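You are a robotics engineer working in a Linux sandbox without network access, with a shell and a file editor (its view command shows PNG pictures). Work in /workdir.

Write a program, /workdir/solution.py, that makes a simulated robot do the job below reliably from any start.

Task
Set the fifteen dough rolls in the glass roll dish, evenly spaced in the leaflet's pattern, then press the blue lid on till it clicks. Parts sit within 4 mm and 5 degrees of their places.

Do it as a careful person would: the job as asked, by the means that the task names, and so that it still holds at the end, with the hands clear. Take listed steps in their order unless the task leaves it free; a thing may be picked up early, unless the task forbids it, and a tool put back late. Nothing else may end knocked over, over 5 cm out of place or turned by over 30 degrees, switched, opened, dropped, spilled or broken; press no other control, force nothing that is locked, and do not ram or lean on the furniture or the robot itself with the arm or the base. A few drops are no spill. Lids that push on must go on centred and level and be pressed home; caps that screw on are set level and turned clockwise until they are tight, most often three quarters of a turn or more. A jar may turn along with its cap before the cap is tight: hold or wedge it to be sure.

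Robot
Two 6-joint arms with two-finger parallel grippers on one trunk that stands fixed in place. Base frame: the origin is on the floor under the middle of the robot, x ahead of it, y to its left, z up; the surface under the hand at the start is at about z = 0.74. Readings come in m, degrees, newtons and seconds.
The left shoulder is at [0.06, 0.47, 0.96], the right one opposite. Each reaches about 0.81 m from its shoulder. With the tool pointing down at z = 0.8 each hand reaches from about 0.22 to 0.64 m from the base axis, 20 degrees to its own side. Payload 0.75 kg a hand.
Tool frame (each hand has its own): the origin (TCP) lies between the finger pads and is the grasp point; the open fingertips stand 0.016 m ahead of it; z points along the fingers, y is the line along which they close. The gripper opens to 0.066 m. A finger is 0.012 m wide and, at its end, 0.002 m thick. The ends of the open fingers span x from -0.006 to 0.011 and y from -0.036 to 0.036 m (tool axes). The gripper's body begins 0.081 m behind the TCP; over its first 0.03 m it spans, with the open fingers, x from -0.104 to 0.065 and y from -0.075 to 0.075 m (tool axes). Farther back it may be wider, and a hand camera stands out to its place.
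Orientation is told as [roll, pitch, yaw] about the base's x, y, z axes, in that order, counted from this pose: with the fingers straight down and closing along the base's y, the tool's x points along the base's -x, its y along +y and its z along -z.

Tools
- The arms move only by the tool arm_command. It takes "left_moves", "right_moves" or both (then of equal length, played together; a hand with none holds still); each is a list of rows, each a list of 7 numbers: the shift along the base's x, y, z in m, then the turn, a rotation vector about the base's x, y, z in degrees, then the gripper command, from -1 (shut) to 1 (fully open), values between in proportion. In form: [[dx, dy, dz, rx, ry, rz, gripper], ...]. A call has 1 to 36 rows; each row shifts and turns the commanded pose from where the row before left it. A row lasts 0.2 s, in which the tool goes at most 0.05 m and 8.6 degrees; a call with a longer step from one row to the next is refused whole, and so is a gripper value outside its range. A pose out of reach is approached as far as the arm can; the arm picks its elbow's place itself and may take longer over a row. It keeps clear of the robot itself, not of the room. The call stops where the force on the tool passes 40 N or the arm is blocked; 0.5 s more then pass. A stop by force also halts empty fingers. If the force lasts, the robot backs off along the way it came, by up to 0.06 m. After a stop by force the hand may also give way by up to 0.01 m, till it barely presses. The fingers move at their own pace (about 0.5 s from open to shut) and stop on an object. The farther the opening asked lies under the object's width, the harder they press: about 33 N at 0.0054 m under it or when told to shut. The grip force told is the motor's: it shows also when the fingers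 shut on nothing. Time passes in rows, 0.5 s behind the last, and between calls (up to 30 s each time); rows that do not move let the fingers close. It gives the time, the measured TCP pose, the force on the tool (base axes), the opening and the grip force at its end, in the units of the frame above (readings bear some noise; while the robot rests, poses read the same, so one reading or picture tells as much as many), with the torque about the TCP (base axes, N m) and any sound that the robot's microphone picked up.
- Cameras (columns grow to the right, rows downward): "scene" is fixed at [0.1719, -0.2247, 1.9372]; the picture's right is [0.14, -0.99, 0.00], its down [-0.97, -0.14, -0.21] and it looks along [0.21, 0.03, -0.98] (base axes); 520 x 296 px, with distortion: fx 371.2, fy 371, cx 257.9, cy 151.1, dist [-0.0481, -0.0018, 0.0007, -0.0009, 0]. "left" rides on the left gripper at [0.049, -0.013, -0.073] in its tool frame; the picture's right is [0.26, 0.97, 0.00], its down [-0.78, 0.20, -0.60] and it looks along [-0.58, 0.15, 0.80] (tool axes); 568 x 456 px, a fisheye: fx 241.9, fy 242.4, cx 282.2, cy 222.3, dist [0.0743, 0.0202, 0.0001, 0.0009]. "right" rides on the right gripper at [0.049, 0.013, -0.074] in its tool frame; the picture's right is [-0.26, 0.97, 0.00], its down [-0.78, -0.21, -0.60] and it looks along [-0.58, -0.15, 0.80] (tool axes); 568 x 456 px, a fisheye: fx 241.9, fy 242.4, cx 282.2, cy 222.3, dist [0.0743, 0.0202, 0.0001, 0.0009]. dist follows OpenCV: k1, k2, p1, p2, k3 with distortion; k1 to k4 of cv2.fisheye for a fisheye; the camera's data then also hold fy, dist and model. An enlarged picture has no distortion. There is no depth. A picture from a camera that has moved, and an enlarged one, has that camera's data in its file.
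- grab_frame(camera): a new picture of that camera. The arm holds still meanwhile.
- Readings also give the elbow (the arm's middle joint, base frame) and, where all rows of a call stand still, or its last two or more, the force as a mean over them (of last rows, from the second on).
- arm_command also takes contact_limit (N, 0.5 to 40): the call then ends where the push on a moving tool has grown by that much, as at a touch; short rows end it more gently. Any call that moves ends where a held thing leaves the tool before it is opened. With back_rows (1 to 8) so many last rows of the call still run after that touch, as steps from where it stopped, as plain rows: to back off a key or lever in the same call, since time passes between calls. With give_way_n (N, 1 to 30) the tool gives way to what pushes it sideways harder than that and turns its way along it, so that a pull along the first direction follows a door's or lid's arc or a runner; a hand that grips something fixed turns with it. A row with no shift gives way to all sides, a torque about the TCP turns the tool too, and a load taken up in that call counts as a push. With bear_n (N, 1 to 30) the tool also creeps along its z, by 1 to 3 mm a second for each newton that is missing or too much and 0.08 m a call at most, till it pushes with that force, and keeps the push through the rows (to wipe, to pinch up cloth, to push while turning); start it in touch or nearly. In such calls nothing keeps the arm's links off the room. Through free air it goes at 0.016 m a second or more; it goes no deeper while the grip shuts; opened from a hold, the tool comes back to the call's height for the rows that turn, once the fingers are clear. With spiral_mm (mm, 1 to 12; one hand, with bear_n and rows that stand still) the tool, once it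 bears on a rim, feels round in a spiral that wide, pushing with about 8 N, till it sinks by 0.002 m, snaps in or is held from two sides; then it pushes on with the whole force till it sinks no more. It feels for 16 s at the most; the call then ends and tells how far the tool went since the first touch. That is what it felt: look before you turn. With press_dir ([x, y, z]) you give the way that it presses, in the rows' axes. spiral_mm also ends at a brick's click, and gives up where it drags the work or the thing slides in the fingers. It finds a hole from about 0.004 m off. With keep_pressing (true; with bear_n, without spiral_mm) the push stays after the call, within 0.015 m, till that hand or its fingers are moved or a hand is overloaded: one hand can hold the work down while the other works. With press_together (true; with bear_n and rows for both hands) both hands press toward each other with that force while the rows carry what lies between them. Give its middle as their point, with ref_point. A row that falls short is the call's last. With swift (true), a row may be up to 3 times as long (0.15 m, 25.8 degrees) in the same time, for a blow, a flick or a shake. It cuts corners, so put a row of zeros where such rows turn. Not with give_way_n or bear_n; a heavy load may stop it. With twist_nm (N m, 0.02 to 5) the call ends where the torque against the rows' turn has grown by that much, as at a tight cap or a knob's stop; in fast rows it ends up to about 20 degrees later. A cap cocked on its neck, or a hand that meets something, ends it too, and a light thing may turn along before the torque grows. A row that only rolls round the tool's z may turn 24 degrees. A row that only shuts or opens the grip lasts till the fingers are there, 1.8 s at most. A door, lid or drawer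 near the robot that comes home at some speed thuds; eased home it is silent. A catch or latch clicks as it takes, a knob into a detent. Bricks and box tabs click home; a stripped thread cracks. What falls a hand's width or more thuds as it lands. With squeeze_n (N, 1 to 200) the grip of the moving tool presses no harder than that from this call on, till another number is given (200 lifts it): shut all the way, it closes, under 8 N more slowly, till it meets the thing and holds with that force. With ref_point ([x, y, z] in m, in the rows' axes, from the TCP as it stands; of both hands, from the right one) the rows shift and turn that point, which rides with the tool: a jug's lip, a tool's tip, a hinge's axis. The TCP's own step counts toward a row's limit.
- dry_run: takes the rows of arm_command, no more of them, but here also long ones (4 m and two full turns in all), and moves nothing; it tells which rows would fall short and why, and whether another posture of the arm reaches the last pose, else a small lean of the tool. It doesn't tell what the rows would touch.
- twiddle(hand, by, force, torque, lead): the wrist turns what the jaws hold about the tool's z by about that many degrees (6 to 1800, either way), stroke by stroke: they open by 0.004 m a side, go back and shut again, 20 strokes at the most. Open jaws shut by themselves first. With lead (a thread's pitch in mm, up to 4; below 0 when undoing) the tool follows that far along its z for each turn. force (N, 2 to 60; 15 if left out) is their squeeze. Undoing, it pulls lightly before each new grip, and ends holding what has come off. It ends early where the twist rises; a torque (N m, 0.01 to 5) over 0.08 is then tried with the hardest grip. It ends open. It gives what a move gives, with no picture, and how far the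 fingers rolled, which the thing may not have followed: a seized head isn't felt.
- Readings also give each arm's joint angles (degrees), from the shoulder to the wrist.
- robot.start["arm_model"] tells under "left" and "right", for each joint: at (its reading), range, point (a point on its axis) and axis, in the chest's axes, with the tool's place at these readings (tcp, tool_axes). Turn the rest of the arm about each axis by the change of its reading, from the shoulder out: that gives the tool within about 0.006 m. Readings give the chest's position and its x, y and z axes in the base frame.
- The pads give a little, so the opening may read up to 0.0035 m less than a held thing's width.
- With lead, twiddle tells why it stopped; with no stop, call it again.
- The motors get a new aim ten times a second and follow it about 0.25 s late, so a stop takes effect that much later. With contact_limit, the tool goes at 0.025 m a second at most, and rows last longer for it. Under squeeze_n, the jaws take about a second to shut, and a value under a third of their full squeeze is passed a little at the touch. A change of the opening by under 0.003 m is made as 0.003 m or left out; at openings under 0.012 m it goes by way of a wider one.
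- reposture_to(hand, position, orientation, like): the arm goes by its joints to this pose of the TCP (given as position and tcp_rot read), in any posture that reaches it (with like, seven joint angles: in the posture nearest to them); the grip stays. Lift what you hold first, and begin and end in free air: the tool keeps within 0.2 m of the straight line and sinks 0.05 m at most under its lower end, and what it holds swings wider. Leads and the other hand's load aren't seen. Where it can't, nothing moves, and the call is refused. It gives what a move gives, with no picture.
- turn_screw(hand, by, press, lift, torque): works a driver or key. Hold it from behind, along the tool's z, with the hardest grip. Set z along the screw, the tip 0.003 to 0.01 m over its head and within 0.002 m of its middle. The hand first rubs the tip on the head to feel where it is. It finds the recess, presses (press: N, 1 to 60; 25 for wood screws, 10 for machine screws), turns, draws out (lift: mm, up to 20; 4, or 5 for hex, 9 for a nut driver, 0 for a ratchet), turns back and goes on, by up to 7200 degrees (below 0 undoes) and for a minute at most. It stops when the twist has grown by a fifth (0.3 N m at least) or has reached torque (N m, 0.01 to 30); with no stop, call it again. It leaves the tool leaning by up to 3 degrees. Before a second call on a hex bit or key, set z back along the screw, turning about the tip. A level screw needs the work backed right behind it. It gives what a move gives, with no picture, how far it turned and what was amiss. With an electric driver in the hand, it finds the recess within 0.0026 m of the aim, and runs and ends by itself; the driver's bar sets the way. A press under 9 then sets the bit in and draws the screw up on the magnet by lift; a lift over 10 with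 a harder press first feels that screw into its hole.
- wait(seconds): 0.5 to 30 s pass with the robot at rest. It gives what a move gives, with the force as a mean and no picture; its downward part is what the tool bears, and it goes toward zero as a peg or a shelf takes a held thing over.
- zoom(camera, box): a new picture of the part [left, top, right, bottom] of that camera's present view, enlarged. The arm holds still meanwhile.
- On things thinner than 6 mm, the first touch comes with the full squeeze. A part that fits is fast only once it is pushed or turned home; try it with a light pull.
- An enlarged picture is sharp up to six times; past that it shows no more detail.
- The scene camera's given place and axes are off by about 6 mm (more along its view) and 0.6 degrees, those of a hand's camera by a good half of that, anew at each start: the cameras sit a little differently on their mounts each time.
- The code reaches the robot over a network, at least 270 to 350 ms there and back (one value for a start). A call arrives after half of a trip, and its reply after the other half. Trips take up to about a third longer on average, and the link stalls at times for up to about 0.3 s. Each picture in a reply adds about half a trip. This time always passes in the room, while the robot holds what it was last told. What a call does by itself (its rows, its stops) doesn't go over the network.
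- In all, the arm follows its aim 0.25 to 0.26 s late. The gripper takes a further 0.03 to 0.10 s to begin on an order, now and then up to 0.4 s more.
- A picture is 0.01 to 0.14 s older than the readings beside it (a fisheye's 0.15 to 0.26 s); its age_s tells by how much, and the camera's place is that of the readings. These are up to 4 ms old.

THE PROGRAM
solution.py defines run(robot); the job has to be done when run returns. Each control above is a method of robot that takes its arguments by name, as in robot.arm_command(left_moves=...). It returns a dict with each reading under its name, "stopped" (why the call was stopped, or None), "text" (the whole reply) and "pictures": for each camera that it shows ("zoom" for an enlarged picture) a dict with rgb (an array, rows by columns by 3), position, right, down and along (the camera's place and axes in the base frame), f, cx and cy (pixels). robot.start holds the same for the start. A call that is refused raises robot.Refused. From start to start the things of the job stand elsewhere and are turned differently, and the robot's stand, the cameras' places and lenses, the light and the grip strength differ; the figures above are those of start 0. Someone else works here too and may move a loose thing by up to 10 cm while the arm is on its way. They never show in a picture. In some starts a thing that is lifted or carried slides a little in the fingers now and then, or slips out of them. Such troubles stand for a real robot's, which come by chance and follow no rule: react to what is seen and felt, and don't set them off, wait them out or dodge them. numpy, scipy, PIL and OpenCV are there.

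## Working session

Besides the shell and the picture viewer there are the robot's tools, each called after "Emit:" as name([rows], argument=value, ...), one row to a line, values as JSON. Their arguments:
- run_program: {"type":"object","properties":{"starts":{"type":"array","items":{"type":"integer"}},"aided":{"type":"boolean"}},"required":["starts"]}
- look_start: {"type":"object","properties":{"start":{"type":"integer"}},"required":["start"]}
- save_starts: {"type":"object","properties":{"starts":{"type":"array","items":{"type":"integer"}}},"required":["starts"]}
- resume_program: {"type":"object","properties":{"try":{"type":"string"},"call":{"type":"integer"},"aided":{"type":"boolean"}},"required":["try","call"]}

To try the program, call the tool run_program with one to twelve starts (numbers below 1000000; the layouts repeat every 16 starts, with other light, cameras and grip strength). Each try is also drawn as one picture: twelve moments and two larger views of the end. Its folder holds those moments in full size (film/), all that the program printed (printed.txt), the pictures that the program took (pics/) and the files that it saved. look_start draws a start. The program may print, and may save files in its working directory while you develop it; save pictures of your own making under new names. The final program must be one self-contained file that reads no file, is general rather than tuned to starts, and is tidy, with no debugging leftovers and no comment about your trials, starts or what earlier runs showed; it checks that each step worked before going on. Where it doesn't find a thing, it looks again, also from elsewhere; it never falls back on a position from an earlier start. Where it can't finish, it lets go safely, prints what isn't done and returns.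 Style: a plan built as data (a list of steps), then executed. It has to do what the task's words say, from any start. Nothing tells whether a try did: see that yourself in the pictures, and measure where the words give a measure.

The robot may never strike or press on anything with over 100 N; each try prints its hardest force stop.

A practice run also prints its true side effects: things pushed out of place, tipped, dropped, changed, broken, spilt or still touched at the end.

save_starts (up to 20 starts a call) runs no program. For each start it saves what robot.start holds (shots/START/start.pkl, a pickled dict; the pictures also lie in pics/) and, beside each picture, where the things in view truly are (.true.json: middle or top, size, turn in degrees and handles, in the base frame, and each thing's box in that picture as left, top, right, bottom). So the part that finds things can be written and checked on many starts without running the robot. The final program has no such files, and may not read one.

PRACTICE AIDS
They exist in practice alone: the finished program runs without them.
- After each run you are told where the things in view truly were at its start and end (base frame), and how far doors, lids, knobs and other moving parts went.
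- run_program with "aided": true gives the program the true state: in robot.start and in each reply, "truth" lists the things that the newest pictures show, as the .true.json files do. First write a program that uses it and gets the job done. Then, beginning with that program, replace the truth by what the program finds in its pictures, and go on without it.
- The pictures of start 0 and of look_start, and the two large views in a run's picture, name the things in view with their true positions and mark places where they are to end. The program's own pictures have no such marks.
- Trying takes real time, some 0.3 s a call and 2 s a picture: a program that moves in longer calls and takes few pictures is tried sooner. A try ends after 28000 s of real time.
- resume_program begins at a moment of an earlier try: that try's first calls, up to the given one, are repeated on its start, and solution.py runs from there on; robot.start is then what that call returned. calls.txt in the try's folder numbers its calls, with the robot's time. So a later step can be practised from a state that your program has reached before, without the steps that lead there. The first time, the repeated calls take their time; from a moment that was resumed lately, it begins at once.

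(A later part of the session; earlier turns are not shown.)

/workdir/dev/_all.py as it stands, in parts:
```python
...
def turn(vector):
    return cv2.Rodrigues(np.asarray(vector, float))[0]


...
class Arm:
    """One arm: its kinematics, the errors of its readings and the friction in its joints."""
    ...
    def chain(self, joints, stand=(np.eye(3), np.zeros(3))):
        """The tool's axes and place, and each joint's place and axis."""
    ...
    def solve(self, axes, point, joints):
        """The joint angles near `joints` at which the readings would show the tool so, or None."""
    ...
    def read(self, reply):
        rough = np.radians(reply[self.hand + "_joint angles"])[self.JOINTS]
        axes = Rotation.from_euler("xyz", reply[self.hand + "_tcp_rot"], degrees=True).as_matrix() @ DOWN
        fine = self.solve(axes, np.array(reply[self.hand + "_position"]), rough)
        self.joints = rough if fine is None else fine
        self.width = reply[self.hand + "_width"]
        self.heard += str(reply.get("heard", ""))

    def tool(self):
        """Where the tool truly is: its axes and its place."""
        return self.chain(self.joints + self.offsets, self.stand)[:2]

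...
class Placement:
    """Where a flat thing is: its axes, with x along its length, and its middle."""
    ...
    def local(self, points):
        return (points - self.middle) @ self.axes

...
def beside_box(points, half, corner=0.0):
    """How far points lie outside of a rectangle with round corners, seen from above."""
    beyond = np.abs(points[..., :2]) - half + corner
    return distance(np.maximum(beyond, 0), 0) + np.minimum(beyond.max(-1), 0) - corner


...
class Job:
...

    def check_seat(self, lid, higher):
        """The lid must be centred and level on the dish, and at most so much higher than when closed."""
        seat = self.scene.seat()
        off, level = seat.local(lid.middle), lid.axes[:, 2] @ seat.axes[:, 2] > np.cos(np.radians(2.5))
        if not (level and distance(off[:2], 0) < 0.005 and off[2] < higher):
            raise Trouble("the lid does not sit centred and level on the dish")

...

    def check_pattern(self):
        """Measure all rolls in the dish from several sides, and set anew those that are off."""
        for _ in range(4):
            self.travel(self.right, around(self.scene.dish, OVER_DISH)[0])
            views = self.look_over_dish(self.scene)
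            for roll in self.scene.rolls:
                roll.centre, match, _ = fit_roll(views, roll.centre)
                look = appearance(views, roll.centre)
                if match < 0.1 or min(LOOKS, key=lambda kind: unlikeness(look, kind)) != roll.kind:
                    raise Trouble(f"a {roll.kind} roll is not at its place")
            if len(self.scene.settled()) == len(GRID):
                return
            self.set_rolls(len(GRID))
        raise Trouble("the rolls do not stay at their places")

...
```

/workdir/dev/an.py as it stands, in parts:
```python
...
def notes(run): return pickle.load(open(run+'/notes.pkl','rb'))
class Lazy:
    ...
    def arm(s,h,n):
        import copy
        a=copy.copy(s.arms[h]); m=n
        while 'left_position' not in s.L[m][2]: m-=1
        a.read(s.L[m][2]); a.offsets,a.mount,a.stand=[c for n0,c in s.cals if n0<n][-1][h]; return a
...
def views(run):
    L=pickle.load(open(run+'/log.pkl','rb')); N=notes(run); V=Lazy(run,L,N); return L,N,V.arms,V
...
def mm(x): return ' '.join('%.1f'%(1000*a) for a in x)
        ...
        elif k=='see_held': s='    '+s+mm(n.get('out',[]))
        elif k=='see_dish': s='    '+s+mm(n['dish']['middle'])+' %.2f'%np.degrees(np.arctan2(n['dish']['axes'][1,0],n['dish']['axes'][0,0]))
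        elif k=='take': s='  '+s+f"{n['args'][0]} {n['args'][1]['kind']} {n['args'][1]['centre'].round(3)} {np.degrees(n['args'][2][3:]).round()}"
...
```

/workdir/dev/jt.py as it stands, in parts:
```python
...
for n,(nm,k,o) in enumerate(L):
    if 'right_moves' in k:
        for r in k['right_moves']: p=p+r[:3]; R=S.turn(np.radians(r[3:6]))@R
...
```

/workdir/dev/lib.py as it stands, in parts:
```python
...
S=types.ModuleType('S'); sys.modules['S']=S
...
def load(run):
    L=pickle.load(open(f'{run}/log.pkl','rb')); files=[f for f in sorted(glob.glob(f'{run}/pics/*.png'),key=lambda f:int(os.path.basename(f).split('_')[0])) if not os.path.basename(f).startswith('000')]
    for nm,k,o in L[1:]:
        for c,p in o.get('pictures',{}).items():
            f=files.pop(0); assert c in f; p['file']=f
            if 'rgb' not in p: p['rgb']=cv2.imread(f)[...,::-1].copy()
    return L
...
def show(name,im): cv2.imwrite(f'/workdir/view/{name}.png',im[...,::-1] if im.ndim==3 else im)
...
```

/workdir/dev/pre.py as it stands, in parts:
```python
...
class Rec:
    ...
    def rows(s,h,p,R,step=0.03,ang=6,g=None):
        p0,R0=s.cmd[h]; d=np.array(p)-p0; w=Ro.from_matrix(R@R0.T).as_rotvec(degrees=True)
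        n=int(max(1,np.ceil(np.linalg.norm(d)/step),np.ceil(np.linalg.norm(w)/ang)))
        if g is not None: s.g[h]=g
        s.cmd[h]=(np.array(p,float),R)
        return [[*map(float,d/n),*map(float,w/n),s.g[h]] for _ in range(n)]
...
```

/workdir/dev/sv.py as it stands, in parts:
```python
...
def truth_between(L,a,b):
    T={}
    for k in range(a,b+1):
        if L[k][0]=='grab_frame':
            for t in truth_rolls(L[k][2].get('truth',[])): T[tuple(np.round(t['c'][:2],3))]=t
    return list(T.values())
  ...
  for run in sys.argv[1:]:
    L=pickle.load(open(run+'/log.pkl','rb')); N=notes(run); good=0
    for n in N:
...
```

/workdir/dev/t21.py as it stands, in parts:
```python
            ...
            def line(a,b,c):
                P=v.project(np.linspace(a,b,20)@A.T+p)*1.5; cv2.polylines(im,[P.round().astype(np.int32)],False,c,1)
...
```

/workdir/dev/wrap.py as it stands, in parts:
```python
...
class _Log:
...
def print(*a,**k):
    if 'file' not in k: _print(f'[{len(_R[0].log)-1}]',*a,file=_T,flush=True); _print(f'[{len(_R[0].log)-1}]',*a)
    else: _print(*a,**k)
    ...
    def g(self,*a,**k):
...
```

Emit:
run_program(starts=[57,53,62], aided=true)

```text
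start 57: the program ran to its end; ended at 2517 s after 1137 calls; force stops 0; side effects: none; picture: runs/011_start57/film.png
truly, at the start (base frame, m): glass roll dish middle [0.375, -0.15, 0.767], turned -90.0 degrees; rye dough roll middle [0.455, 0.261, 0.77], turned -90.0 degrees; white dough roll middle [0.298, 0.351, 0.758], turned -96.0 degrees; poppy seed dough roll middle [0.468, 0.333, 0.758], turned -180.0 degrees; white dough roll middle [0.582, 0.224, 0.764], turned -99.0 degrees; rye dough roll middle [0.245, 0.264, 0.77], turned 110.0 degrees; white dough roll middle [0.534, -0.001, 0.758], turned -176.0 degrees; poppy seed dough roll middle [0.49, 0.164, 0.77], turned 176.0 degrees; rye dough roll middle [0.37, 0.36, 0.758], turned -7.0 degrees; poppy seed dough roll middle [0.588, 0.329, 0.758], turned -99.0 degrees; white dough roll middle [0.241, 0.193, 0.77], turned 0.0 degrees; rye dough roll middle [0.607, 0.083, 0.76], turned 95.0 degrees; white dough roll middle [0.387, 0.147, 0.77], turned 109.0 degrees; poppy seed dough roll middle [0.312, 0.262, 0.77], turned 150.0 degrees; white dough roll middle [0.284, 0.092, 0.77], turned 137.0 degrees; rye dough roll middle [0.55, -0.099, 0.758], turned -51.0 degrees
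truly, at the end (base frame, m): roll dish lid middle [0.375, -0.151, 0.811], turned 90.0 degrees; floured roll board middle [0.385, 0.19, 0.746], turned -90.0 degrees
[605] Trouble in step 'set roll 12': the right hand does not get to [ 0.443 -0.147  0.767].
[1019] Trouble in step 'set roll 15': the right arm was stopped: stopped in row 7 (right hand): the held thing left the tool; the commanded pose is now the measured one.
[1137] Done: the fifteen rolls are in the pattern and the lid has clicked.
calls 1138 cpu 106s

start 53: the program ran to its end; ended at 2243 s after 1022 calls; force stops 0; side effects: none; picture: runs/011_start53/film.png
truly, at the start (base frame, m): glass roll dish middle [0.408, -0.213, 0.767], turned -89.0 degrees; rye dough roll middle [0.386, 0.31, 0.758], turned 16.0 degrees; white dough roll middle [0.284, 0.066, 0.77], turned -41.0 degrees; poppy seed dough roll middle [0.602, -0.097, 0.758], turned -142.0 degrees; white dough roll middle [0.427, 0.214, 0.77], turned 59.0 degrees; rye dough roll middle [0.286, 0.213, 0.77], turned 109.0 degrees; white dough roll middle [0.621, -0.201, 0.758], turned 32.0 degrees; poppy seed dough roll middle [0.355, 0.135, 0.77], turned -151.0 degrees; rye dough roll middle [0.424, 0.138, 0.77], turned -101.0 degrees; poppy seed dough roll middle [0.625, 0.129, 0.763], turned -119.0 degrees; white dough roll middle [0.379, 0.06, 0.77], turned 78.0 degrees; rye dough roll middle [0.453, 0.285, 0.758], turned -3.0 degrees; white dough roll middle [0.644, 0.208, 0.758], turned 5.0 degrees; poppy seed dough roll middle [0.319, 0.283, 0.758], turned -83.0 degrees; white dough roll middle [0.486, 0.036, 0.77], turned -109.0 degrees; rye dough roll middle [0.574, 0.322, 0.758], turned 5.0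 degrees
truly, at the end (base frame, m): roll dish lid middle [0.408, -0.213, 0.811], turned 92.0 degrees
[1022] Done: the fifteen rolls are in the pattern and the lid has clicked.
calls 1023 cpu 75s

start 62: the program ran to its end; ended at 1933 s after 849 calls; force stops 0; side effects: none; picture: runs/011_start62/film.png
truly, at the start (base frame, m): glass roll dish middle [0.361, -0.153, 0.767], turned -86.0 degrees; rye dough roll middle [0.294, 0.204, 0.77], turned 155.0 degrees; white dough roll middle [0.245, 0.118, 0.77], turned -40.0 degrees; poppy seed dough roll middle [0.536, 0.041, 0.758], turned 102.0 degrees; white dough roll middle [0.612, 0.299, 0.758], turned 31.0 degrees; rye dough roll middle [0.287, 0.347, 0.758], turned 55.0 degrees; white dough roll middle [0.456, 0.119, 0.77], turned 160.0 degrees; poppy seed dough roll middle [0.339, 0.108, 0.77], turned -70.0 degrees; rye dough roll middle [0.51, 0.364, 0.758], turned -169.0 degrees; poppy seed dough roll middle [0.631, 0.182, 0.758], turned 143.0 degrees; white dough roll middle [0.373, 0.27, 0.77], turned 169.0 degrees; rye dough roll middle [0.255, 0.277, 0.77], turned -75.0 degrees; white dough roll middle [0.523, 0.294, 0.77], turned -123.0 degrees; poppy seed dough roll middle [0.361, 0.342, 0.758], turned 116.0 degrees; white dough roll middle [0.623, 0.115, 0.758], turned -112.0 degrees; rye dough roll middle [0.407, 0.195, 0.77], turned 53.0 degrees
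truly, at the end (base frame, m): roll dish lid middle [0.361, -0.153, 0.811], turned 94.0 degrees; floured roll board middle [0.385, 0.19, 0.746], turned -90.0 degrees
[724] Trouble in step 'set roll 15': a poppy roll is not where it was.
[849] Done: the fifteen rolls are in the pattern and the lid has clicked.
calls 850 cpu 78s
```

```bash
cd /workdir && cat > dev/score.py <<'E'
# aided runs: true errors of the rolls at the last pattern check, and a digest of the moves
import sys; sys.path.insert(0,'dev')
from sv import *
PAT=['RWPWR','WPRPW','RWPWR']
def errors(L,N):
    n=[x for x in N if x['name']=='check_pattern'][-1]; last=[k for k in range(n['n0'],n['n1']+1) if L[k][0]=='grab_frame'][-4:]
    T=[t for t in truth_between(L,last[0],last[-1])]; D=[t for k in last for t in L[k][2]['truth'] if 'glass' in t['name']][-1]
    yaw=np.radians(D.get('turn',D.get('yaw'))); R=S.turn(S.UP*yaw); out=[]
    for t in T:
        l=(t['c']-np.array(D['centre']))@R; g=np.round(l[:2]/[.058,.064]).astype(int); ok=abs(g[0])<3 and abs(g[1])<2 and PAT[g[1]+1][g[0]+2]==t['kind'][0].upper() and t['tilt']<5
        out.append((*(l[:2]-g*[.058,.064])*1000,ok))
    return np.array(out)
for run in sys.argv[1:]:
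    if run=='-v': continue
    L=pickle.load(open(run+'/log.pkl','rb')); N=notes(run); s=''
    try: E=errors(L,N); d=np.hypot(E[:,0],E[:,1]); s=f"n {len(E)} ok {int(E[:,2].sum())} err max {d.max():.1f} rms {np.sqrt((d**2).mean()):.1f} mean {E[:,:2].mean(0).round(1)}"
    except Exception as e: s=repr(e)
    cnt=lambda k:sum(x['name']==k for x in N)
    redo=sum(x['name']=='take' and S.beside_box(S.Placement(**x['dish']).local(x['args'][1]['centre']),[.159,.1075])<0 for x in N)
    dish=sum(x['name']=='see_dish' and x['n1']>x['n0'] for x in N)
    seats=[mm(S.Placement(**x['dish']).local(x['args'][0]['middle'])+[0,0,.011])+' t%.1f'%np.degrees(np.arccos(x['args'][0]['axes'][:,2]@x['dish']['axes'][:,2])) for x in N if x['name']=='check_seat']
    print(run[5:],s,f"| calls {len(L)} surveys {cnt('survey')} takes {cnt('take')} redo {redo} dishlooks {dish} pass {cnt('pass_on')} | seat",seats)
E
python3 - <<'E'
import pickle
L=pickle.load(open('/workdir/runs/011_start57/log.pkl','rb')); print([t for t in L[0][2]['truth'] if 'glass' in t['name']])
E
timeout 300 python3 dev/score.py runs/011*; timeout 100 python3 dev/an.py runs/011_start57 -s | grep -v "close_in\|carry_to"
```

```text
[{'name': 'glass roll dish', 'centre': [0.375, -0.15, 0.767], 'size': [0.394, 0.238, 0.055], 'yaw': -90.0, 'tilt': 0, 'foot_top_z': [0.74, 0.795]}]
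011_start53 n 15 ok 15 err max 3.0 rms 1.7 mean [ 1.1 -0.4] | calls 1023 surveys 3 takes 34 redo 10 dishlooks 8 pass 1 | seat ['0.9 -0.4 2.3 t0.7', '-0.1 0.1 -1.7 t0.4']
011_start57 n 15 ok 15 err max 1.4 rms 1.1 mean [0.1 0.2] | calls 1138 surveys 6 takes 34 redo 5 dishlooks 3 pass 1 | seat ['0.6 -0.1 2.8 t0.7', '0.5 1.1 -0.9 t0.5']
011_start62 n 15 ok 15 err max 2.5 rms 1.6 mean [ 0.2 -0.9] | calls 850 surveys 3 takes 29 redo 0 dishlooks 3 pass 1 | seat ['0.7 1.1 2.2 t0.4', '0.4 0.9 -0.7 t0.2']
0-53 survey  
  53-61 take right white [0.286 0.094 0.766] [14. -0. 88.] 
  61-75 leave right [13. -4. 74.] -> [ 0.379 -0.032  0.758] 
  76-83 take right rye [ 0.554 -0.095  0.754] [  2. -14.   7.] 
  83-93 leave right [ 11.   9. 130.] -> [ 0.315 -0.033  0.758] 
94-115 set_aside  
  94-105 take right white [0.537 0.003 0.755] [ 18. -17.  15.] 
105-115 put_on_board  
  105-115 leave right [13. -5. 71.] -> [0.257 0.107 0.766] 
  115-123 take right white [0.257 0.107 0.766] [13. -5. 71.] 
  123-159 leave right [  8.  12. 146.] -> [ 0.315 -0.091  0.758] 
  160-169 take right white [0.242 0.195 0.766] [ 34.   9. 105.] 
  169-188 leave right [ -3. -35.  -5.] -> [ 0.443 -0.089  0.758] 
  189-197 take right white [ 0.445 -0.09   0.758] [0. 0. 5.] 
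  197-222 leave right [0. 0. 5.] -> [ 0.443 -0.089  0.758] 
  223-230 take right white [0.389 0.15  0.766] [ 28. -22.  52.] 
  230-245 leave right [ 14.  32. 156.] -> [ 0.316 -0.207  0.758] 
  246-254 take right white [ 0.313 -0.207  0.758] [0. 0. 6.] 
  254-262 leave right [0. 0. 6.] -> [ 0.316 -0.207  0.758] 
263-280 set_aside  
  263-273 take left rye [0.245 0.266 0.766] [   0.    0. -148.] 
273-280 put_on_board  
  273-280 leave left [  0.   0. -62.] -> [0.257 0.107 0.766] 
  280-289 take right rye [0.257 0.107 0.766] [13. -5. 71.] 
  289-322 leave right [11. -9. 49.] -> [ 0.442 -0.031  0.758] 
323-339 set_aside  
  323-332 take left poppy [0.492 0.168 0.764] [  0.   0. -35.] 
332-339 put_on_board  
  332-339 leave left [  0.   0. -62.] -> [0.257 0.107 0.766] 
  339-347 take right poppy [0.257 0.107 0.766] [13. -5. 71.] 
  347-364 leave right [  9. -11.  40.] -> [ 0.379 -0.09   0.758] 
365-383 set_aside  
  365-377 take left poppy [0.313 0.265 0.765] [  0.   0. -39.] 
377-383 put_on_board  
  377-383 leave left [  0.   0. -62.] -> [0.257 0.107 0.766] 
  383-398 take right poppy [0.257 0.107 0.766] [13. -5. 71.] 
  398-419 leave right [ 10.   9. 132.] -> [ 0.316 -0.149  0.758] 
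420-439 set_aside  
  420-429 take left rye [0.456 0.265 0.765] [  0.   0. -27.] 
429-439 put_on_board  
  429-439 leave left [  0.   0. -62.] -> [0.257 0.107 0.766] 
  439-447 take right rye [0.257 0.107 0.766] [ 14.   0. -89.] 
  447-457 leave right [-11.   9.  49.] -> [ 0.317 -0.265  0.758] 
458-477 set_aside  
  458-468 take left white [0.297 0.353 0.756] [  3.   6. -26.] 
468-477 put_on_board  
  468-477 leave left [  6.   3. -62.] -> [0.257 0.107 0.766] 
  477-490 take right white [0.257 0.107 0.766] [13. -5. 71.] 
  490-504 leave right [  6. -13.  25.] -> [ 0.444 -0.205  0.758] 
505-524 set_aside  
  505-515 take left rye [0.369 0.363 0.754] [  0.   0. -19.] 
515-524 put_on_board  
  515-524 leave left [  0.   0. -62.] -> [0.257 0.107 0.766] 
  524-532 take right rye [0.257 0.107 0.766] [13. -5. 71.] 
  532-540 leave right [-11.  -9. -52.] -> [ 0.445 -0.263  0.758] 
  541-549 take right rye [ 0.443 -0.265  0.758] [-11.  -9. -52.] 
  549-558 leave right [-11.  -9. -52.] -> [ 0.445 -0.263  0.758] 
559-578 set_aside  
  559-568 take left poppy [0.467 0.337 0.754] [  0.   0. -78.] 
568-578 put_on_board  
  568-578 leave left [  0.   0. -62.] -> [0.257 0.107 0.766] 
  578-590 take right poppy [0.257 0.107 0.766] [13. -5. 71.] 
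  590-605 leave right [  0. -14.   0.] -> [ 0.444 -0.147  0.758] !! the right hand does not get to [ 0.443 -0.147  0.767]
      596-605 trim r err 1.2 1.2 8.6 !! the right hand does not get to [ 0.443 -0.147  0.767]
605-613 put_down  
605-613 put_on_board  
  605-613 leave right [13. -5. 71.] -> [0.257 0.107 0.766] 
613-613 uncover_dish  
613-665 survey  
  665-675 take right poppy [0.255 0.108 0.766] [13. -4. 71.] 
  675-699 leave right [11. -9. 50.] -> [ 0.443 -0.147  0.757] 
700-718 set_aside  
  700-709 take left poppy [0.588 0.334 0.754] [ 0.  0. -4.] 
709-718 put_on_board  
  709-718 leave left [  0.   0. -62.] -> [0.256 0.107 0.766] 
  718-728 take right poppy [0.256 0.107 0.766] [13. -5. 71.] 
  728-736 leave right [  5. -13.  20.] -> [ 0.38  -0.205  0.757] 
  737-745 take right poppy [ 0.385 -0.204  0.757] [ 0.  0. 29.] 
  745-755 leave right [ 0.  0. 40.] -> [ 0.38  -0.205  0.757] 
756-771 set_aside  
  756-764 take left rye [0.605 0.087 0.761] [  3. -35.   5.] 
764-771 put_on_board  
  764-771 leave left [ -30.   18. -121.] -> [0.326 0.147 0.766] 
771-823 survey  
823-854 set_aside  
  823-832 take left rye [0.306 0.115 0.774] [  9.  -9. -45.] 
832-844 pass_on  
844-854 put_on_board  
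  845-854 leave right [ 21.   4. 101.] -> [0.256 0.107 0.766] 
854-906 survey  
  906-914 take right rye [ 0.313 -0.034  0.759] [  9.  11. 140.] 
  914-926 leave right [ 11.   9. 130.] -> [ 0.314 -0.032  0.758] 
  927-934 take right rye [0.254 0.107 0.766] [13. -4. 71.] 
  934-944 leave right [14. -1. 85.] -> [ 0.379 -0.147  0.758] 
945-960 set_aside  
  945-953 take left white [0.58  0.228 0.762] [-13.   3. -15.] 
953-960 put_on_board  
  953-960 leave left [ -26.   10. -111.] -> [0.326 0.148 0.766] 
960-1012 survey  
  1012-1019 take right white [0.323 0.145 0.766] [ 23. -15.  57.] !! the right arm was stopped: stopped in row 7 (right hand): the held thing left the tool; the commanded pose is now the measured one
1019-1020 put_down  
1020-1020 uncover_dish  
1020-1072 survey  
  1072-1079 take right white [0.33  0.136 0.766] [ 20. -19.  46.] 
  1079-1087 leave right [-28.  -1. -87.] -> [ 0.38  -0.263  0.758] 
1088-1097 check_pattern  
1097-1110 take_lid  
1109-1110 see_held_lid  
1110-1126 set_lid  
1116-1117 see_held_lid  
1124-1125 see_held_lid  
1125-1125 check_seat  
1126-1128 press_lid  
1128-1136 check_lid  
1136-1136 check_seat  
```

```bash
cd /workdir && ls -la --time-style=full-iso runs/011_*/pics/000_left.png runs/011_*/log.pkl runs/011_*/film.png; timeout 100 python3 dev/an.py runs/011_start57 123 222;  timeout 100 python3 dev/an.py runs/011_start57 578 605; timeout 280 python3 dev/pl.py runs/011_start57 runs/011_start53 2>&1 | cut -c1-170
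```

```text
-rw-r--r-- 1 agent agent 1302863 1970-01-01 00:00:00.000000000 +0000 runs/011_start53/film.png
-rw-r--r-- 1 agent agent 4480117 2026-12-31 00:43:32.410596591 +0000 runs/011_start53/log.pkl
-rw-r--r-- 1 agent agent  420736 1970-01-01 00:00:00.000000000 +0000 runs/011_start53/pics/000_left.png
-rw-r--r-- 1 agent agent 1346723 1970-01-01 00:00:00.000000000 +0000 runs/011_start57/film.png
-rw-r--r-- 1 agent agent 4971196 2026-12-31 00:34:08.714569643 +0000 runs/011_start57/log.pkl
-rw-r--r-- 1 agent agent  373418 1970-01-01 00:00:00.000000000 +0000 runs/011_start57/pics/000_left.png
-rw-r--r-- 1 agent agent 1225790 1970-01-01 00:00:00.000000000 +0000 runs/011_start62/film.png
-rw-r--r-- 1 agent agent 3753908 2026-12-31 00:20:18.774529967 +0000 runs/011_start62/log.pkl
-rw-r--r-- 1 agent agent  407174 1970-01-01 00:00:00.000000000 +0000 runs/011_start62/pics/000_left.png
  123-159 leave right [  8.  12. 146.] -> [ 0.315 -0.091  0.758] 
    125-125 see_held 0.9 0.0 8.5 
    125-135 see_dish 379.3 -148.0 794.2 90.56 
      136-138 trim r err 0.1 -0.6 -1.7 
      139-147 trim r err 0.6 0.1 -0.4 
    148-148 see_held -0.6 0.0 7.2 
      148-157 trim r err 0.8 -0.3 -0.1 
    160-160 see_roll white moved -0.5 -0.2 0.0 
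160-189 carry_to_place  
  160-169 take right white [0.242 0.195 0.766] [ 34.   9. 105.] 
161-168 close_in  
    162-162 see_roll white moved 1.4 -0.4 -0.0 
      163-163 trim r err 0.2 -1.3 -2.6 
    164-164 see_roll white moved -0.2 -0.6 -0.0 
      165-167 trim r err -0.4 -0.7 -0.9 
  169-188 leave right [ -3. -35.  -5.] -> [ 0.443 -0.089  0.758] 
    171-171 see_held -1.3 0.0 9.3 
    171-171 see_dish 379.3 -148.0 794.2 90.56 
      172-173 trim r err -0.9 0.6 3.9 
      174-183 trim r err 0.9 1.6 0.8 
    184-184 see_held -1.8 -0.0 8.2 
      184-186 trim r err 0.6 -0.1 1.1 
    189-189 see_roll white moved 2.3 -1.0 0.0 
189-223 carry_to_place  
  189-197 take right white [ 0.445 -0.09   0.758] [0. 0. 5.] 
190-196 close_in  
    191-191 see_roll white moved -0.4 0.4 0.0 
      192-192 trim r err 1.6 0.4 1.4 
    193-193 see_roll white moved -0.0 -0.6 0.0 
      194-195 trim r err -0.2 -0.7 -1.7 
  197-222 leave right [0. 0. 5.] -> [ 0.443 -0.089  0.758] 
    199-199 see_held -0.0 -0.0 6.9 
    199-209 see_dish 379.3 -148.2 794.0 90.58 
      210-213 trim r err -0.8 -1.1 0.1 
      214-219 trim r err 0.5 -0.0 -0.8 
    220-220 see_held -0.1 -0.0 6.6 
      220-220 trim r err 0.6 -0.0 -0.6 
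578-605 carry_to_place  !! the right hand does not get to [ 0.443 -0.147  0.767]
  578-590 take right poppy [0.257 0.107 0.766] [13. -5. 71.] 
580-589 close_in  
    581-581 see_roll poppy moved -0.1 0.3 -0.0 
      582-582 trim r err 1.2 -1.1 1.0 
    583-583 see_roll poppy moved 0.1 -0.1 -0.0 
      584-588 trim r err 0.6 0.4 0.1 
  590-605 leave right [  0. -14.   0.] -> [ 0.444 -0.147  0.758] !! the right hand does not get to [ 0.443 -0.147  0.767]
    592-592 see_held 1.8 0.0 7.8 
    592-592 see_dish 379.4 -148.1 794.2 90.61 
      593-595 trim r err 0.7 -0.1 -1.6 
      596-605 trim r err 1.2 1.2 8.6 !! the right hand does not get to [ 0.443 -0.147  0.767]
605-613 put_down  
605-613 put_on_board  
  605-613 leave right [13. -5. 71.] -> [0.257 0.107 0.766] 
start57 61 w [13. -4. 74.] held -2.2 6.4 | true-est 0.7 -0.1 -0.1 tilt 1 | release 1.0 0.3 -1.0 tcp 2.2 0.6 2.8 | end 1.9 -0.1 seen-true -0.5 -1.0
start57 83 r [ 11.   9. 130.] held 2.7 8.4 | true-est 0.4 -0.2 0.5 tilt 0 | release -0.9 2.0 0.0 tcp 0.4 0.7 -0.1 | end -0.1 1.9 seen-true -0.2 0.3
start57 123 w [  8.  12. 146.] held -0.6 7.2 | true-est 0.6 -0.8 -0.1 tilt 0 | release -1.1 1.6 -1.0 tcp 1.0 1.8 -1.4 | end 0.1 0.4 seen-true 0.2 0.1
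start57 169 w [ -3. -35.  -5.] held -1.8 8.2 | true-est 1.0 1.2 -1.3 tilt 2 | release -0.7 -3.1 -1.0 tcp 0.2 0.3 -1.3 | end 0.8 -0.2 seen-true 1.5 -0.6
start57 197 w [0. 0. 5.] held -0.1 6.6 | true-est -0.7 0.8 1.3 tilt 0 | release 0.0 -0.0 -1.0 tcp -0.5 -0.2 0.3 | end -0.1 0.8 seen-true 0.8 -0.6
start57 230 w [ 14.  32. 156.] held 2.2 8.8 | true-est 0.3 -0.5 -0.9 tilt 0 | release -0.4 0.9 0.0 tcp -0.0 0.1 -0.1 | end 1.1 0.5 seen-true 1.3 0.4
start57 254 w [0. 0. 6.] held -0.4 7.6 | true-est -1.1 0.4 1.4 tilt 0 | release 0.0 0.0 0.0 tcp -0.9 -0.3 -1.3 | end -1.2 0.1 seen-true 0.3 -0.9
start57 289 r [11. -9. 49.] held -1.0 7.6 | true-est 0.8 0.5 0.1 tilt 0 | release -0.7 0.7 -0.0 tcp 0.0 0.1 0.3 | end 1.4 1.4 seen-true 0.7 -0.8
start57 347 p [  9. -11.  40.] held -2.3 7.2 | true-est -0.1 0.0 0.5 tilt 1 | release -0.0 -0.0 -0.0 tcp 0.9 -1.0 0.0 | end 0.5 -0.6 seen-true 0.4 0.2
start57 398 p [ 10.   9. 132.] held 1.2 9.0 | true-est 0.5 -0.5 0.3 tilt 0 | release -1.5 1.3 0.0 tcp -0.1 0.1 -0.1 | end 0.8 1.0 seen-true 0.4 -1.2
start57 447 r [-11.   9.  49.] held 0.7 8.4 | true-est 0.1 -0.3 0.6 tilt 0 | release 0.0 0.0 0.0 tcp -0.2 0.1 -0.5 | end 0.3 -0.5 seen-true 0.1 0.1
start57 490 w [  6. -13.  25.] held 1.0 8.4 | true-est 0.6 1.2 -1.1 tilt 0 | release -1.3 -0.5 0.0 tcp -0.9 -0.2 0.4 | end 0.9 0.4 seen-true 0.4 -0.8
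start57 532 r [-11.  -9. -52.] held -1.5 8.1 | true-est -1.1 1.0 -0.7 tilt 0 | release 0.5 -4.2 0.0 tcp 1.8 -1.4 -1.1 | end -0.5 -2.6 seen-true 0.8 -0.4
start57 549 r [-11.  -9. -52.] held 0.1 7.0 | true-est -1.1 0.9 0.0 tilt 0 | release -0.6 -0.8 -0.0 tcp 0.5 -0.6 -0.6 | end -1.6 0.8 seen-true 1.1 -1.0
start57 675 p [11. -9. 50.] held 1.1 8.8 | true-est -0.8 -0.4 1.2 tilt 1 | release 0.0 -0.0 -1.0 tcp -0.4 -0.0 -0.3 | end -0.2 0.0 seen-true 0.0 0.1
start57 728 p [  5. -13.  20.] held -1.3 5.2 | true-est 5.2 0.4 -1.5 tilt 2 | release -0.3 -0.9 -1.0 tcp 0.3 0.1 -0.5 | end 4.8 -0.7 seen-true 0.4 0.4
start57 745 p [ 0.  0. 40.] held -0.4 8.3 | true-est 1.2 -0.3 1.1 tilt 1 | release -1.4 -0.1 -0.0 tcp -1.0 0.2 0.3 | end -0.2 0.1 seen-true 0.3 0.4
start57 914 r [ 11.   9. 130.] held 1.0 6.8 | true-est -0.6 -0.5 0.6 tilt 0 | release 1.4 0.1 -1.0 tcp -0.5 -1.5 0.3 | end 0.7 -0.6 seen-true 0.1 -0.7
start57 934 r [14. -1. 85.] held 0.3 8.6 | true-est -0.3 -0.5 -0.1 tilt 0 | release -0.1 1.0 -0.0 tcp -0.2 0.3 -0.8 | end -0.2 0.2 seen-true 0.8 0.3
start57 1079 w [-28.  -1. -87.] held 2.9 9.7 | true-est 0.6 0.8 -1.1 tilt 0 | release 0.0 0.0 0.0 tcp 0.1 -0.1 -0.6 | end 0.9 0.5 seen-true 0.7 -0.1
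start53 60 w [ 7. -2. 78.] held -0.1 7.2 | true-est -2.3 -1.5 -0.8 tilt 1 | release -0.0 -0.0 -0.0 tcp 0.0 -0.1 -0.1 | end -2.2 -1.4 seen-true 3.1 1.5
start53 78 w [  5.  13. 158.] held -0.0 8.6 | true-est -2.3 1.5 0.1 tilt 0 | release 0.2 2.2 0.0 tcp -1.3 0.2 -1.5 | end -1.2 3.9 seen-true 2.9 -2.1
start53 106 w [0. 0. 8.] held 1.2 9.1 | true-est -0.9 -2.2 0.1 tilt 0 | release -0.1 -1.0 0.0 tcp 0.2 -0.8 -0.7 | end -0.7 -3.1 seen-true 0.2 2.2
start53 127 w [  7. -12.  28.] held 1.4 9.3 | true-est -1.3 -1.8 0.0 tilt 1 | release -0.0 -0.0 -0.0 tcp 0.1 0.1 0.0 | end -1.1 -1.6 seen-true 1.0 1.7
start53 146 p [-21.  -1.  93.] held 1.3 8.7 | true-est -4.3 -0.4 2.1 tilt 1 | release 0.1 2.0 -3.0 tcp -0.9 0.7 -0.4 | end -4.5 1.4 seen-true 4.0 0.7
start53 170 w [-12.  25.  25.] held 1.1 8.2 | true-est -1.4 -2.3 1.8 tilt 1 | release -0.9 0.4 -1.0 tcp -1.9 -0.2 0.3 | end -2.5 -1.2 seen-true 0.9 2.3
start53 188 p [ 21.  18. 130.] held -1.2 7.4 | true-est -1.1 0.5 -0.5 tilt 1 | release -2.1 -0.9 0.0 tcp -1.0 -1.7 1.5 | end -2.0 0.0 seen-true 1.6 0.2
start53 236 r [ 10.  10. 133.] held -0.7 7.4 | true-est -3.5 0.9 0.3 tilt 0 | release -0.7 -0.7 -1.0 tcp 0.1 0.4 0.4 | end -4.4 0.0 seen-true 3.5 -0.7
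start53 288 r [11. -8. 53.] held 1.2 8.9 | true-est -1.6 -1.3 0.4 tilt 0 | release 0.0 0.0 0.0 tcp -0.0 0.6 -0.4 | end -2.1 -1.8 seen-true 2.2 1.5
start53 326 w [ 2. -7. 16.] held -0.6 6.3 | true-est 0.1 -1.7 0.3 tilt 0 | release 0.0 0.0 0.0 tcp -0.3 -0.3 -0.7 | end 0.6 -2.1 seen-true -0.1 1.9
start53 377 p [ 0. -7.  2.] held 0.1 9.6 | true-est 0.9 -2.4 -0.5 tilt 0 | release 0.0 0.0 0.0 tcp 0.7 -0.9 -0.2 | end 1.4 -2.0 seen-true -0.5 2.2
start53 421 r [-10.  10.  46.] held 1.5 6.9 | true-est -2.5 -2.0 1.5 tilt 1 | release -0.0 -0.0 -1.0 tcp 1.2 -0.7 1.8 | end -2.2 -2.0 seen-true 2.5 1.9
start53 458 r [-11.  -9. -51.] held 1.0 8.1 | true-est 2.3 -0.8 0.0 tilt 0 | release 1.7 -2.7 0.0 tcp 0.4 -1.7 -0.7 | end 1.6 -2.7 seen-true -1.6 -0.0
start53 487 r [-11.  -9. -51.] held 1.2 9.0 | true-est 1.8 -0.3 -0.5 tilt 1 | release 0.3 -2.8 0.0 tcp 0.7 -0.2 -0.7 | end 1.6 -2.7 seen-true -1.4 0.2
start53 504 r [-11.  -9. -51.] held 0.9 8.9 | true-est 1.8 -0.2 -0.3 tilt 1 | release 0.3 -2.8 0.0 tcp -1.7 -0.5 -0.4 | end 2.4 -3.3 seen-true -1.6 -0.1
start53 523 r [-11.  -9. -51.] held 2.1 8.8 | true-est 1.7 -0.7 -0.2 tilt 2 | release 0.1 -1.4 -0.0 tcp -0.3 -0.4 -1.2 | end 2.2 -1.9 seen-true -1.5 0.4
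start53 560 w [ 7.  0. 92.] held -1.9 6.3 | true-est -1.8 -0.4 -0.0 tilt 0 | release 0.0 0.0 0.0 tcp -4.4 -2.3 -1.7 | end -1.5 0.2 seen-true 3.0 0.4
start53 653 w [ 1.  7. -5.] held 0.2 7.2 | true-est -0.9 0.3 0.2 tilt 1 | release 0.0 -0.0 -0.0 tcp -0.6 0.5 0.0 | end -0.9 -0.3 seen-true 0.4 0.1
start53 670 p [ 0.  0. 53.] held 1.0 9.2 | true-est 0.2 0.4 0.3 tilt 0 | release 0.0 0.0 0.0 tcp -2.0 0.3 -1.3 | end 0.2 0.4 seen-true 0.3 1.2
start53 687 p [-10.  -9. -48.] held 0.3 9.1 | true-est -0.0 -0.5 0.4 tilt 0 | release -0.7 -0.7 -0.0 tcp -1.4 0.6 0.1 | end -0.2 -1.9 seen-true 1.0 0.3
start53 788 r [ 7. -0. 87.] held 0.4 7.4 | true-est 0.3 0.3 -1.0 tilt 0 | release -1.1 0.9 0.0 tcp -0.4 0.0 -0.1 | end 0.0 1.6 seen-true 0.3 -0.3
start53 830 r [ 10.  10. 133.] held 1.8 8.6 | true-est -0.7 0.6 0.1 tilt 1 | release -0.8 2.1 0.0 tcp 0.2 0.3 -0.5 | end -1.1 2.2 seen-true 0.8 0.3
start53 858 r [ 10.  10. 133.] held 1.2 8.8 | true-est -0.8 0.8 0.0 tilt 0 | release 0.6 2.1 0.0 tcp -1.1 0.6 -1.0 | end -0.5 2.9 seen-true 0.5 -0.6
start53 905 r [ 10.  10. 133.] held 1.7 6.9 | true-est -1.6 1.2 0.3 tilt 2 | release -1.4 -0.0 -0.0 tcp -0.3 0.1 0.2 | end -2.4 0.6 seen-true 0.3 -0.5
start53 943 r [ 10.  10. 133.] held 0.7 8.6 | true-est -1.2 0.5 0.1 tilt 0 | release -0.0 1.4 0.0 tcp -1.7 -0.5 -0.9 | end -1.4 1.4 seen-true 0.8 -0.6
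```

```bash
cd /workdir && cat > dev/seq.py <<'E'
# per call: tool place (mm from the last trim target or first), joint changes, force
import sys; sys.path.insert(0,'dev')
from an import *
run,a,b=sys.argv[1],int(sys.argv[2]),int(sys.argv[3]); L,N,arms,V=views(run); hand=sys.argv[4] if len(sys.argv)>4 else 'right'
tr=[n for n in N if n['name']=='trim' and a<=n['n0']<=b]; ref=tr[-1]['args'][0] if tr else V.arm(hand,a).tool()[1]; prev=V.arm(hand,a-1).joints
for n in range(a,b+1):
    nm,k,o=L[n]
    if nm!='arm_command': print(n,nm); continue
    A=V.arm(hand,n); rows=np.array(k.get(hand+'_moves',np.zeros((1,7)))); print(n,len(rows),'cmd',mm(rows[:,:3].sum(0)),'| at',mm(A.tool()[1]-ref),'| dj',np.degrees(A.joints-prev).round(2),'F',o[hand+'_force'],'w',o[hand+'_width'],o['stopped'] or ''); prev=A.joints
E
python3 dev/seq.py runs/011_start57 592 606; python3 dev/seq.py runs/011_start57 137 159;  python3 dev/seq.py runs/011_start57 172 188; python3 dev/seq.py runs/011_start57 1013 1020
```

```text
592 grab_frame
593 7 cmd -1.7 -1.8 -61.0 | at 1.7 1.6 43.8 | dj [-0.09  4.86  1.6  -1.09 -6.43  1.86] F [0.9, 0.7, 3.0] w 0.0381 
594 3 cmd -2.6 -2.8 -4.9 | at -2.0 -2.4 37.1 | dj [-0.07  0.65  0.07  0.31  0.9  -0.48] F [-0.7, -0.8, 2.4] w 0.0381 
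595 3 cmd 2.9 3.7 0.2 | at 0.7 -0.1 37.4 | dj [ 0.01  0.06 -0.04 -0.34 -0.97  0.37] F [-1.8, -0.1, 2.9] w 0.0381 
596 5 cmd -0.9 0.0 -35.5 | at 2.4 0.8 4.4 | dj [-0.06  3.93  0.29 -1.17 -4.48  1.72] F [1.0, 1.5, 2.6] w 0.0381 
597 3 cmd -3.9 -1.5 -4.6 | at 0.6 -0.4 2.5 | dj [ 0.04  0.08  0.26  0.03  0.04 -0.22] F [0.4, 0.3, 3.7] w 0.0381 
598 3 cmd 0.6 2.2 -2.2 | at 1.0 0.9 1.2 | dj [-0.02  0.14  0.06  0.23 -0.61 -0.36] F [1.6, 0.8, 5.6] w 0.0381 
599 3 cmd -1.9 -2.2 -1.4 | at 0.6 0.7 0.7 | dj [ 0.04  0.04  0.04 -0.12  0.01  0.15] F [1.7, 1.0, 4.8] w 0.0381 
600 3 cmd -0.6 -0.7 0.0 | at -2.4 -1.1 -1.3 | dj [ 0.1   0.13  0.09  0.19  0.71 -0.02] F [-2.6, -3.4, 4.6] w 0.0381 
601 3 cmd 8.5 3.1 13.1 | at -0.3 -0.6 -2.1 | dj [-0.2   0.14 -0.02  0.08 -0.7  -0.02] F [4.3, 3.9, -3.3] w 0.0377 
602 3 cmd 1.0 3.8 13.7 | at 0.7 1.6 7.7 | dj [ 0.21 -1.19  0.14 -0.35  0.29  0.5 ] F [5.6, 3.9, -5.5] w 0.0381 
603 3 cmd 0.7 -3.3 -0.0 | at 0.3 0.7 8.1 | dj [ 0.01 -0.12  0.15 -0.17  0.11  0.05] F [6.1, 6.0, -5.6] w 0.0381 
604 3 cmd -0.3 -0.7 -0.0 | at -0.6 -1.3 7.9 | dj [-0.11 -0.06  0.07  0.19  0.47 -0.16] F [2.7, 3.5, -4.4] w 0.0377 
605 3 cmd -2.6 1.2 -11.1 | at 1.2 1.2 8.6 | dj [-0.01 -0.   -0.06  0.05 -0.78  0.05] F [-3.2, -3.3, 1.2] w 0.0381 
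606 22 cmd -184.3 255.2 89.0 | at -185.7 254.3 92.1 | dj [ 27.3   11.77 -40.65  14.37  25.29 -54.03] F [-5.7, -14.5, -1.5] w 0.0377 
137 3 cmd -5.4 -5.2 -5.8 | at -2.7 0.6 40.7 | dj [-0.01  0.77  0.13  0.44  1.3  -0.37] F [-0.1, -1.4, 2.5] w 0.0388 
138 3 cmd 4.6 -0.1 -0.2 | at -0.9 -0.0 38.9 | dj [-0.2   0.19  0.05 -0.01 -0.4   0.15] F [2.1, 2.7, 1.1] w 0.0388 
139 5 cmd -1.9 1.7 -35.4 | at 0.3 0.7 5.9 | dj [ 0.07  3.5   1.1   0.81 -5.45 -2.07] F [2.2, 1.7, 2.5] w 0.0388 
140 3 cmd -1.3 -0.0 -4.2 | at -0.8 -0.2 2.7 | dj [ 0.06  0.36  0.06 -0.05 -0.08  0.18] F [-0.5, -2.4, 5.3] w 0.0388 
141 3 cmd -0.2 0.9 -1.1 | at -0.9 -0.1 1.1 | dj [ 0.02  0.25 -0.1  -0.01 -0.05 -0.01] F [-2.4, -4.9, 5.9] w 0.0388 
142 3 cmd -0.1 0.8 -0.0 | at -1.7 2.3 0.5 | dj [ 0.33  0.08 -0.05 -0.07 -0.46 -0.03] F [-0.2, -0.8, 3.5] w 0.0388 
143 3 cmd 3.8 -0.6 11.2 | at -2.8 1.1 0.4 | dj [-0.01 -0.    0.06 -0.04  0.36  0.01] F [4.1, 5.6, -4.2] w 0.0388 
144 3 cmd 3.0 0.5 1.1 | at -1.3 -0.0 0.6 | dj [-0.24 -0.04  0.04  0.01 -0.01  0.06] F [5.2, 6.9, -4.6] w 0.0388 
145 3 cmd -1.3 1.8 0.0 | at -1.3 -0.0 0.9 | dj [-0.   -0.05  0.02  0.01  0.    0.1 ] F [3.4, 3.3, -4.2] w 0.0388 
146 3 cmd 0.3 0.7 0.0 | at -0.2 0.9 1.0 | dj [-0.02 -0.09  0.13  0.1  -0.54 -0.08] F [4.9, 5.6, -4.3] w 0.0388 
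147 3 cmd -1.9 -1.2 0.1 | at -0.4 0.8 1.1 | dj [ 0.01  0.02 -0.06 -0.05  0.13  0.05] F [3.6, 4.9, -5.1] w 0.0388 
148 grab_frame
149 3 cmd 2.8 -2.5 0.0 | at 0.9 -0.3 1.4 | dj [-0.2  -0.05  0.02 -0.03  0.07 -0.17] F [4.4, 5.6, -4.7] w 0.0388 
150 3 cmd -2.5 1.5 0.0 | at -0.8 -1.8 1.7 | dj [-0.   -0.02  0.02 -0.02  0.63  0.01] F [0.1, 0.8, -3.6] w 0.0388 
151 3 cmd 2.4 3.3 1.4 | at 0.9 0.9 1.7 | dj [ 0.12 -0.03  0.01  0.03 -0.93  0.01] F [4.5, 5.1, -4.8] w 0.0388 
152 3 cmd -2.1 -1.9 0.1 | at 0.5 0.6 1.9 | dj [-0.02 -0.04  0.03  0.07  0.15 -0.06] F [5.8, 6.7, -6.0] w 0.0388 
153 3 cmd -0.5 -0.6 -0.0 | at -1.0 -1.1 1.5 | dj [-0.   -0.01  0.14 -0.07  0.38  0.01] F [4.0, 3.4, -5.2] w 0.0388 
154 3 cmd 2.1 2.2 -0.1 | at -1.0 0.6 1.8 | dj [ 0.14 -0.05 -0.    0.05 -0.37  0.03] F [1.7, 1.8, -4.8] w 0.0388 
155 3 cmd 2.6 -1.7 0.0 | at 0.3 -0.1 2.1 | dj [-0.14 -0.08  0.07 -0.08 -0.11  0.02] F [-0.5, -0.6, -2.5] w 0.0388 
156 3 cmd -4.6 -2.0 -13.2 | at 1.3 0.2 0.1 | dj [-0.    0.25 -0.02 -0.1  -0.48  0.01] F [-1.5, -3.0, 4.8] w 0.0388 
157 3 cmd -2.5 -1.2 0.1 | at 0.8 -0.3 -0.1 | dj [-0.02  0.04 -0.04  0.02  0.25  0.26] F [-2.5, -3.7, 3.9] w 0.0388 
158 2 cmd 0.0 0.0 0.0 | at -1.0 -1.2 -1.4 | dj [ 0.01  0.22 -0.06  0.16  0.45 -0.32] F [-2.7, -3.7, 2.4] w 0.0476 
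159 8 cmd 5.7 6.4 102.2 | at 0.7 3.7 86.3 | dj [ 0.31 -9.02 -3.54 -2.44 11.65  4.72] F [-0.7, -0.9, -5.6] w 0.0476 
172 7 cmd 0.0 5.5 -57.2 | at -1.4 1.6 44.0 | dj [ 0.64  5.94 -0.05 -4.55 -2.84  6.67] F [-3.7, -4.6, 3.4] w 0.0384 
173 3 cmd 2.7 -4.8 0.1 | at -1.2 0.6 44.0 | dj [ 0.02  0.05 -0.07 -0.11  0.38  0.17] F [-5.1, -6.9, 1.6] w 0.0384 
174 6 cmd 1.7 1.7 -41.0 | at 0.9 -0.2 2.2 | dj [-0.36  5.2  -0.37 -3.64 -3.52  4.51] F [-4.7, -6.4, 3.6] w 0.0384 
175 3 cmd -2.7 0.4 -0.9 | at 1.3 -0.2 2.4 | dj [ 0.03  0.1  -0.2  -0.02  0.29 -0.01] F [-4.4, -7.6, 3.5] w 0.0388 
176 3 cmd -1.5 0.3 -1.3 | at 1.1 -0.2 2.4 | dj [ 0.04  0.02 -0.04  0.02  0.12 -0.15] F [-4.3, -6.9, 4.1] w 0.0384 
177 3 cmd -1.3 0.3 -1.2 | at 0.9 -0.0 2.5 | dj [ 0.12  0.11 -0.19 -0.03  0.37 -0.  ] F [-4.1, -7.2, 4.2] w 0.0388 
178 3 cmd -1.1 0.1 0.0 | at -0.2 1.8 2.2 | dj [ 0.2   0.09 -0.13  0.03 -0.02  0.04] F [-0.8, -2.4, 3.5] w 0.0388 
179 3 cmd -0.0 -1.7 0.1 | at -1.7 1.0 2.2 | dj [ 0.24 -0.01  0.14 -0.31  0.51  0.26] F [-1.4, -2.8, 3.3] w 0.0388 
180 3 cmd 3.0 -1.0 -0.2 | at -0.6 1.7 1.9 | dj [-0.14  0.06 -0.07 -0.04 -0.39  0.15] F [-1.4, -0.5, 2.3] w 0.0388 
181 3 cmd 0.3 -3.2 0.2 | at -1.1 -1.2 1.6 | dj [ 0.01  0.06 -0.1   0.45  0.93 -0.6 ] F [-4.8, -6.5, 4.0] w 0.0388 
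182 3 cmd 3.3 6.4 12.3 | at -0.3 -0.7 1.7 | dj [-0.12 -0.04  0.03 -0.04 -0.39  0.17] F [0.1, 0.4, -2.4] w 0.0388 
183 3 cmd 0.1 0.8 0.0 | at 0.6 1.7 2.0 | dj [-0.08 -0.02  0.01 -0.28 -0.82  0.14] F [3.8, 5.7, -3.3] w 0.0388 
184 grab_frame
185 3 cmd -4.5 -6.0 -13.5 | at -0.3 -1.4 1.3 | dj [ 0.04  0.08 -0.07  0.45  0.99 -0.3 ] F [-1.3, -2.6, 3.2] w 0.0388 
186 3 cmd 2.3 0.9 -0.2 | at 0.6 -0.1 1.1 | dj [-0.08  0.03  0.02 -0.28 -0.56  0.17] F [-1.4, -2.3, 3.2] w 0.0388 
187 2 cmd 0.0 0.0 0.0 | at 0.8 0.2 -0.1 | dj [-0.09  0.14 -0.07  0.19 -0.27 -0.27] F [-3.5, -6.1, 1.9] w 0.0476 
188 8 cmd 2.8 4.3 104.2 | at 1.1 0.3 86.6 | dj [  0.04 -10.19  -0.37   7.16   7.11  -9.4 ] F [0.1, 0.3, -5.0] w 0.0476 
1013 20 cmd -82.1 392.1 -53.1 | at 1.2 -0.0 84.1 | dj [ 39.3   30.76 -41.81 -13.74 -29.02 -13.73] F [-2.8, -8.3, 0.8] w 0.0558 
1014 grab_frame
1015 5 cmd -2.8 -3.0 -49.6 | at 0.0 -1.4 39.0 | dj [ 0.02  1.93  5.28 -0.61 -7.97  1.79] F [0.9, -1.2, 2.6] w 0.0558 
1016 grab_frame
1017 6 cmd 1.5 5.4 -31.3 | at 0.6 -0.7 1.8 | dj [-0.03  4.1  -0.93 -0.29 -2.65  0.57] F [-6.5, -14.2, 3.4] w 0.0558 
1018 2 cmd 0.0 0.0 0.0 | at 0.5 0.9 2.7 | dj [ 0.08  0.03 -0.1  -0.13 -0.33 -0.1 ] F [-6.1, -16.5, 2.1] w 0.0394 
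1019 8 cmd -1.1 -0.6 97.2 | at -1.7 0.7 77.3 | dj [ 0.03 -5.84 -3.41  1.63  9.87 -2.59] F [-3.1, -8.2, -0.6] w 0.0122 stopped in row 7 (right hand): the held thing left the tool; the commanded pose is now the measured one
1020 2 cmd 0.0 0.0 0.0 | at -2.0 0.3 77.8 | dj [ 0.02  0.01 -0.17  0.    0.37  0.08] F [-4.6, -13.2, -1.2] w 0.0558 
```

```bash
cd /workdir && cat > dev/t32.py <<'E'
# joint response to nudges: rebuild orders from the rows
import sys; sys.path.insert(0,'dev')
from an import *
out=[]
for run in sys.argv[1:]:
    L=pickle.load(open(run+'/log.pkl','rb')); N=notes(run); rb=types.SimpleNamespace(start=L[0][2]); a=S.Arm(rb,'right'); trims={k for n in N if n['name']=='trim' and n['hand']=='right' for k in range(n['n0']+1,n['n1']+1)}
    A,p=a.chain(a.order)[:2]; order=a.order; rec=[]
    for n,(nm,k,o) in enumerate(L):
        if nm!='arm_command': continue
        j0=a.joints; a.read(o)
        if 'right_moves' not in k: continue
        o0=order
        for r in np.array(k['right_moves']):
            p=p+r[:3]; A=S.turn(np.radians(r[3:6]))@A; order=a.solve(A,p,order)
        if o['stopped'] or order is None: break
        rec.append(np.r_[n,n in trims,np.degrees(np.r_[order-o0,a.joints-j0,order-a.joints])])
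    out.append(np.array(rec))
pickle.dump(out,open('dev/nudge.pkl','wb'))
im=np.full((400*len(out[:4]),1600,3),255,np.uint8)
for i,R in enumerate(out[:4]):
    for c,j in enumerate((0,1,2,4)):
        ox,oy=200+400*c,200+400*i; sc=90; cv2.line(im,(ox-190,oy),(ox+190,oy),(0,0,0)); cv2.line(im,(ox,oy-190),(ox,oy+190),(0,0,0)); cv2.line(im,(ox-180,oy+180),(ox+180,oy-180),(200,200,200)); cv2.putText(im,'J%d'%(j+1),(ox-190,oy-170),0,0.7,(0,0,0),2)
        for t in(-2,-1,1,2): cv2.line(im,(ox+sc*t,oy-4),(ox+sc*t,oy+4),(0,0,0))
        last=0
        for r in R:
            do,dj=r[2+j],r[8+j]
            if r[1] and abs(do)<2.1 and abs(dj)<2.1: cv2.circle(im,(int(ox+sc*do),int(oy-sc*dj)),2,(255,0,0) if do*last<0 else (0,0,255),-1)
            if abs(do)>0.1: last=np.sign(do)
show('a',im)
E
timeout 500 python3 dev/t32.py runs/011_start57 runs/011_start53 runs/011_start62 runs/010_start8
```

```text
(no output)
```

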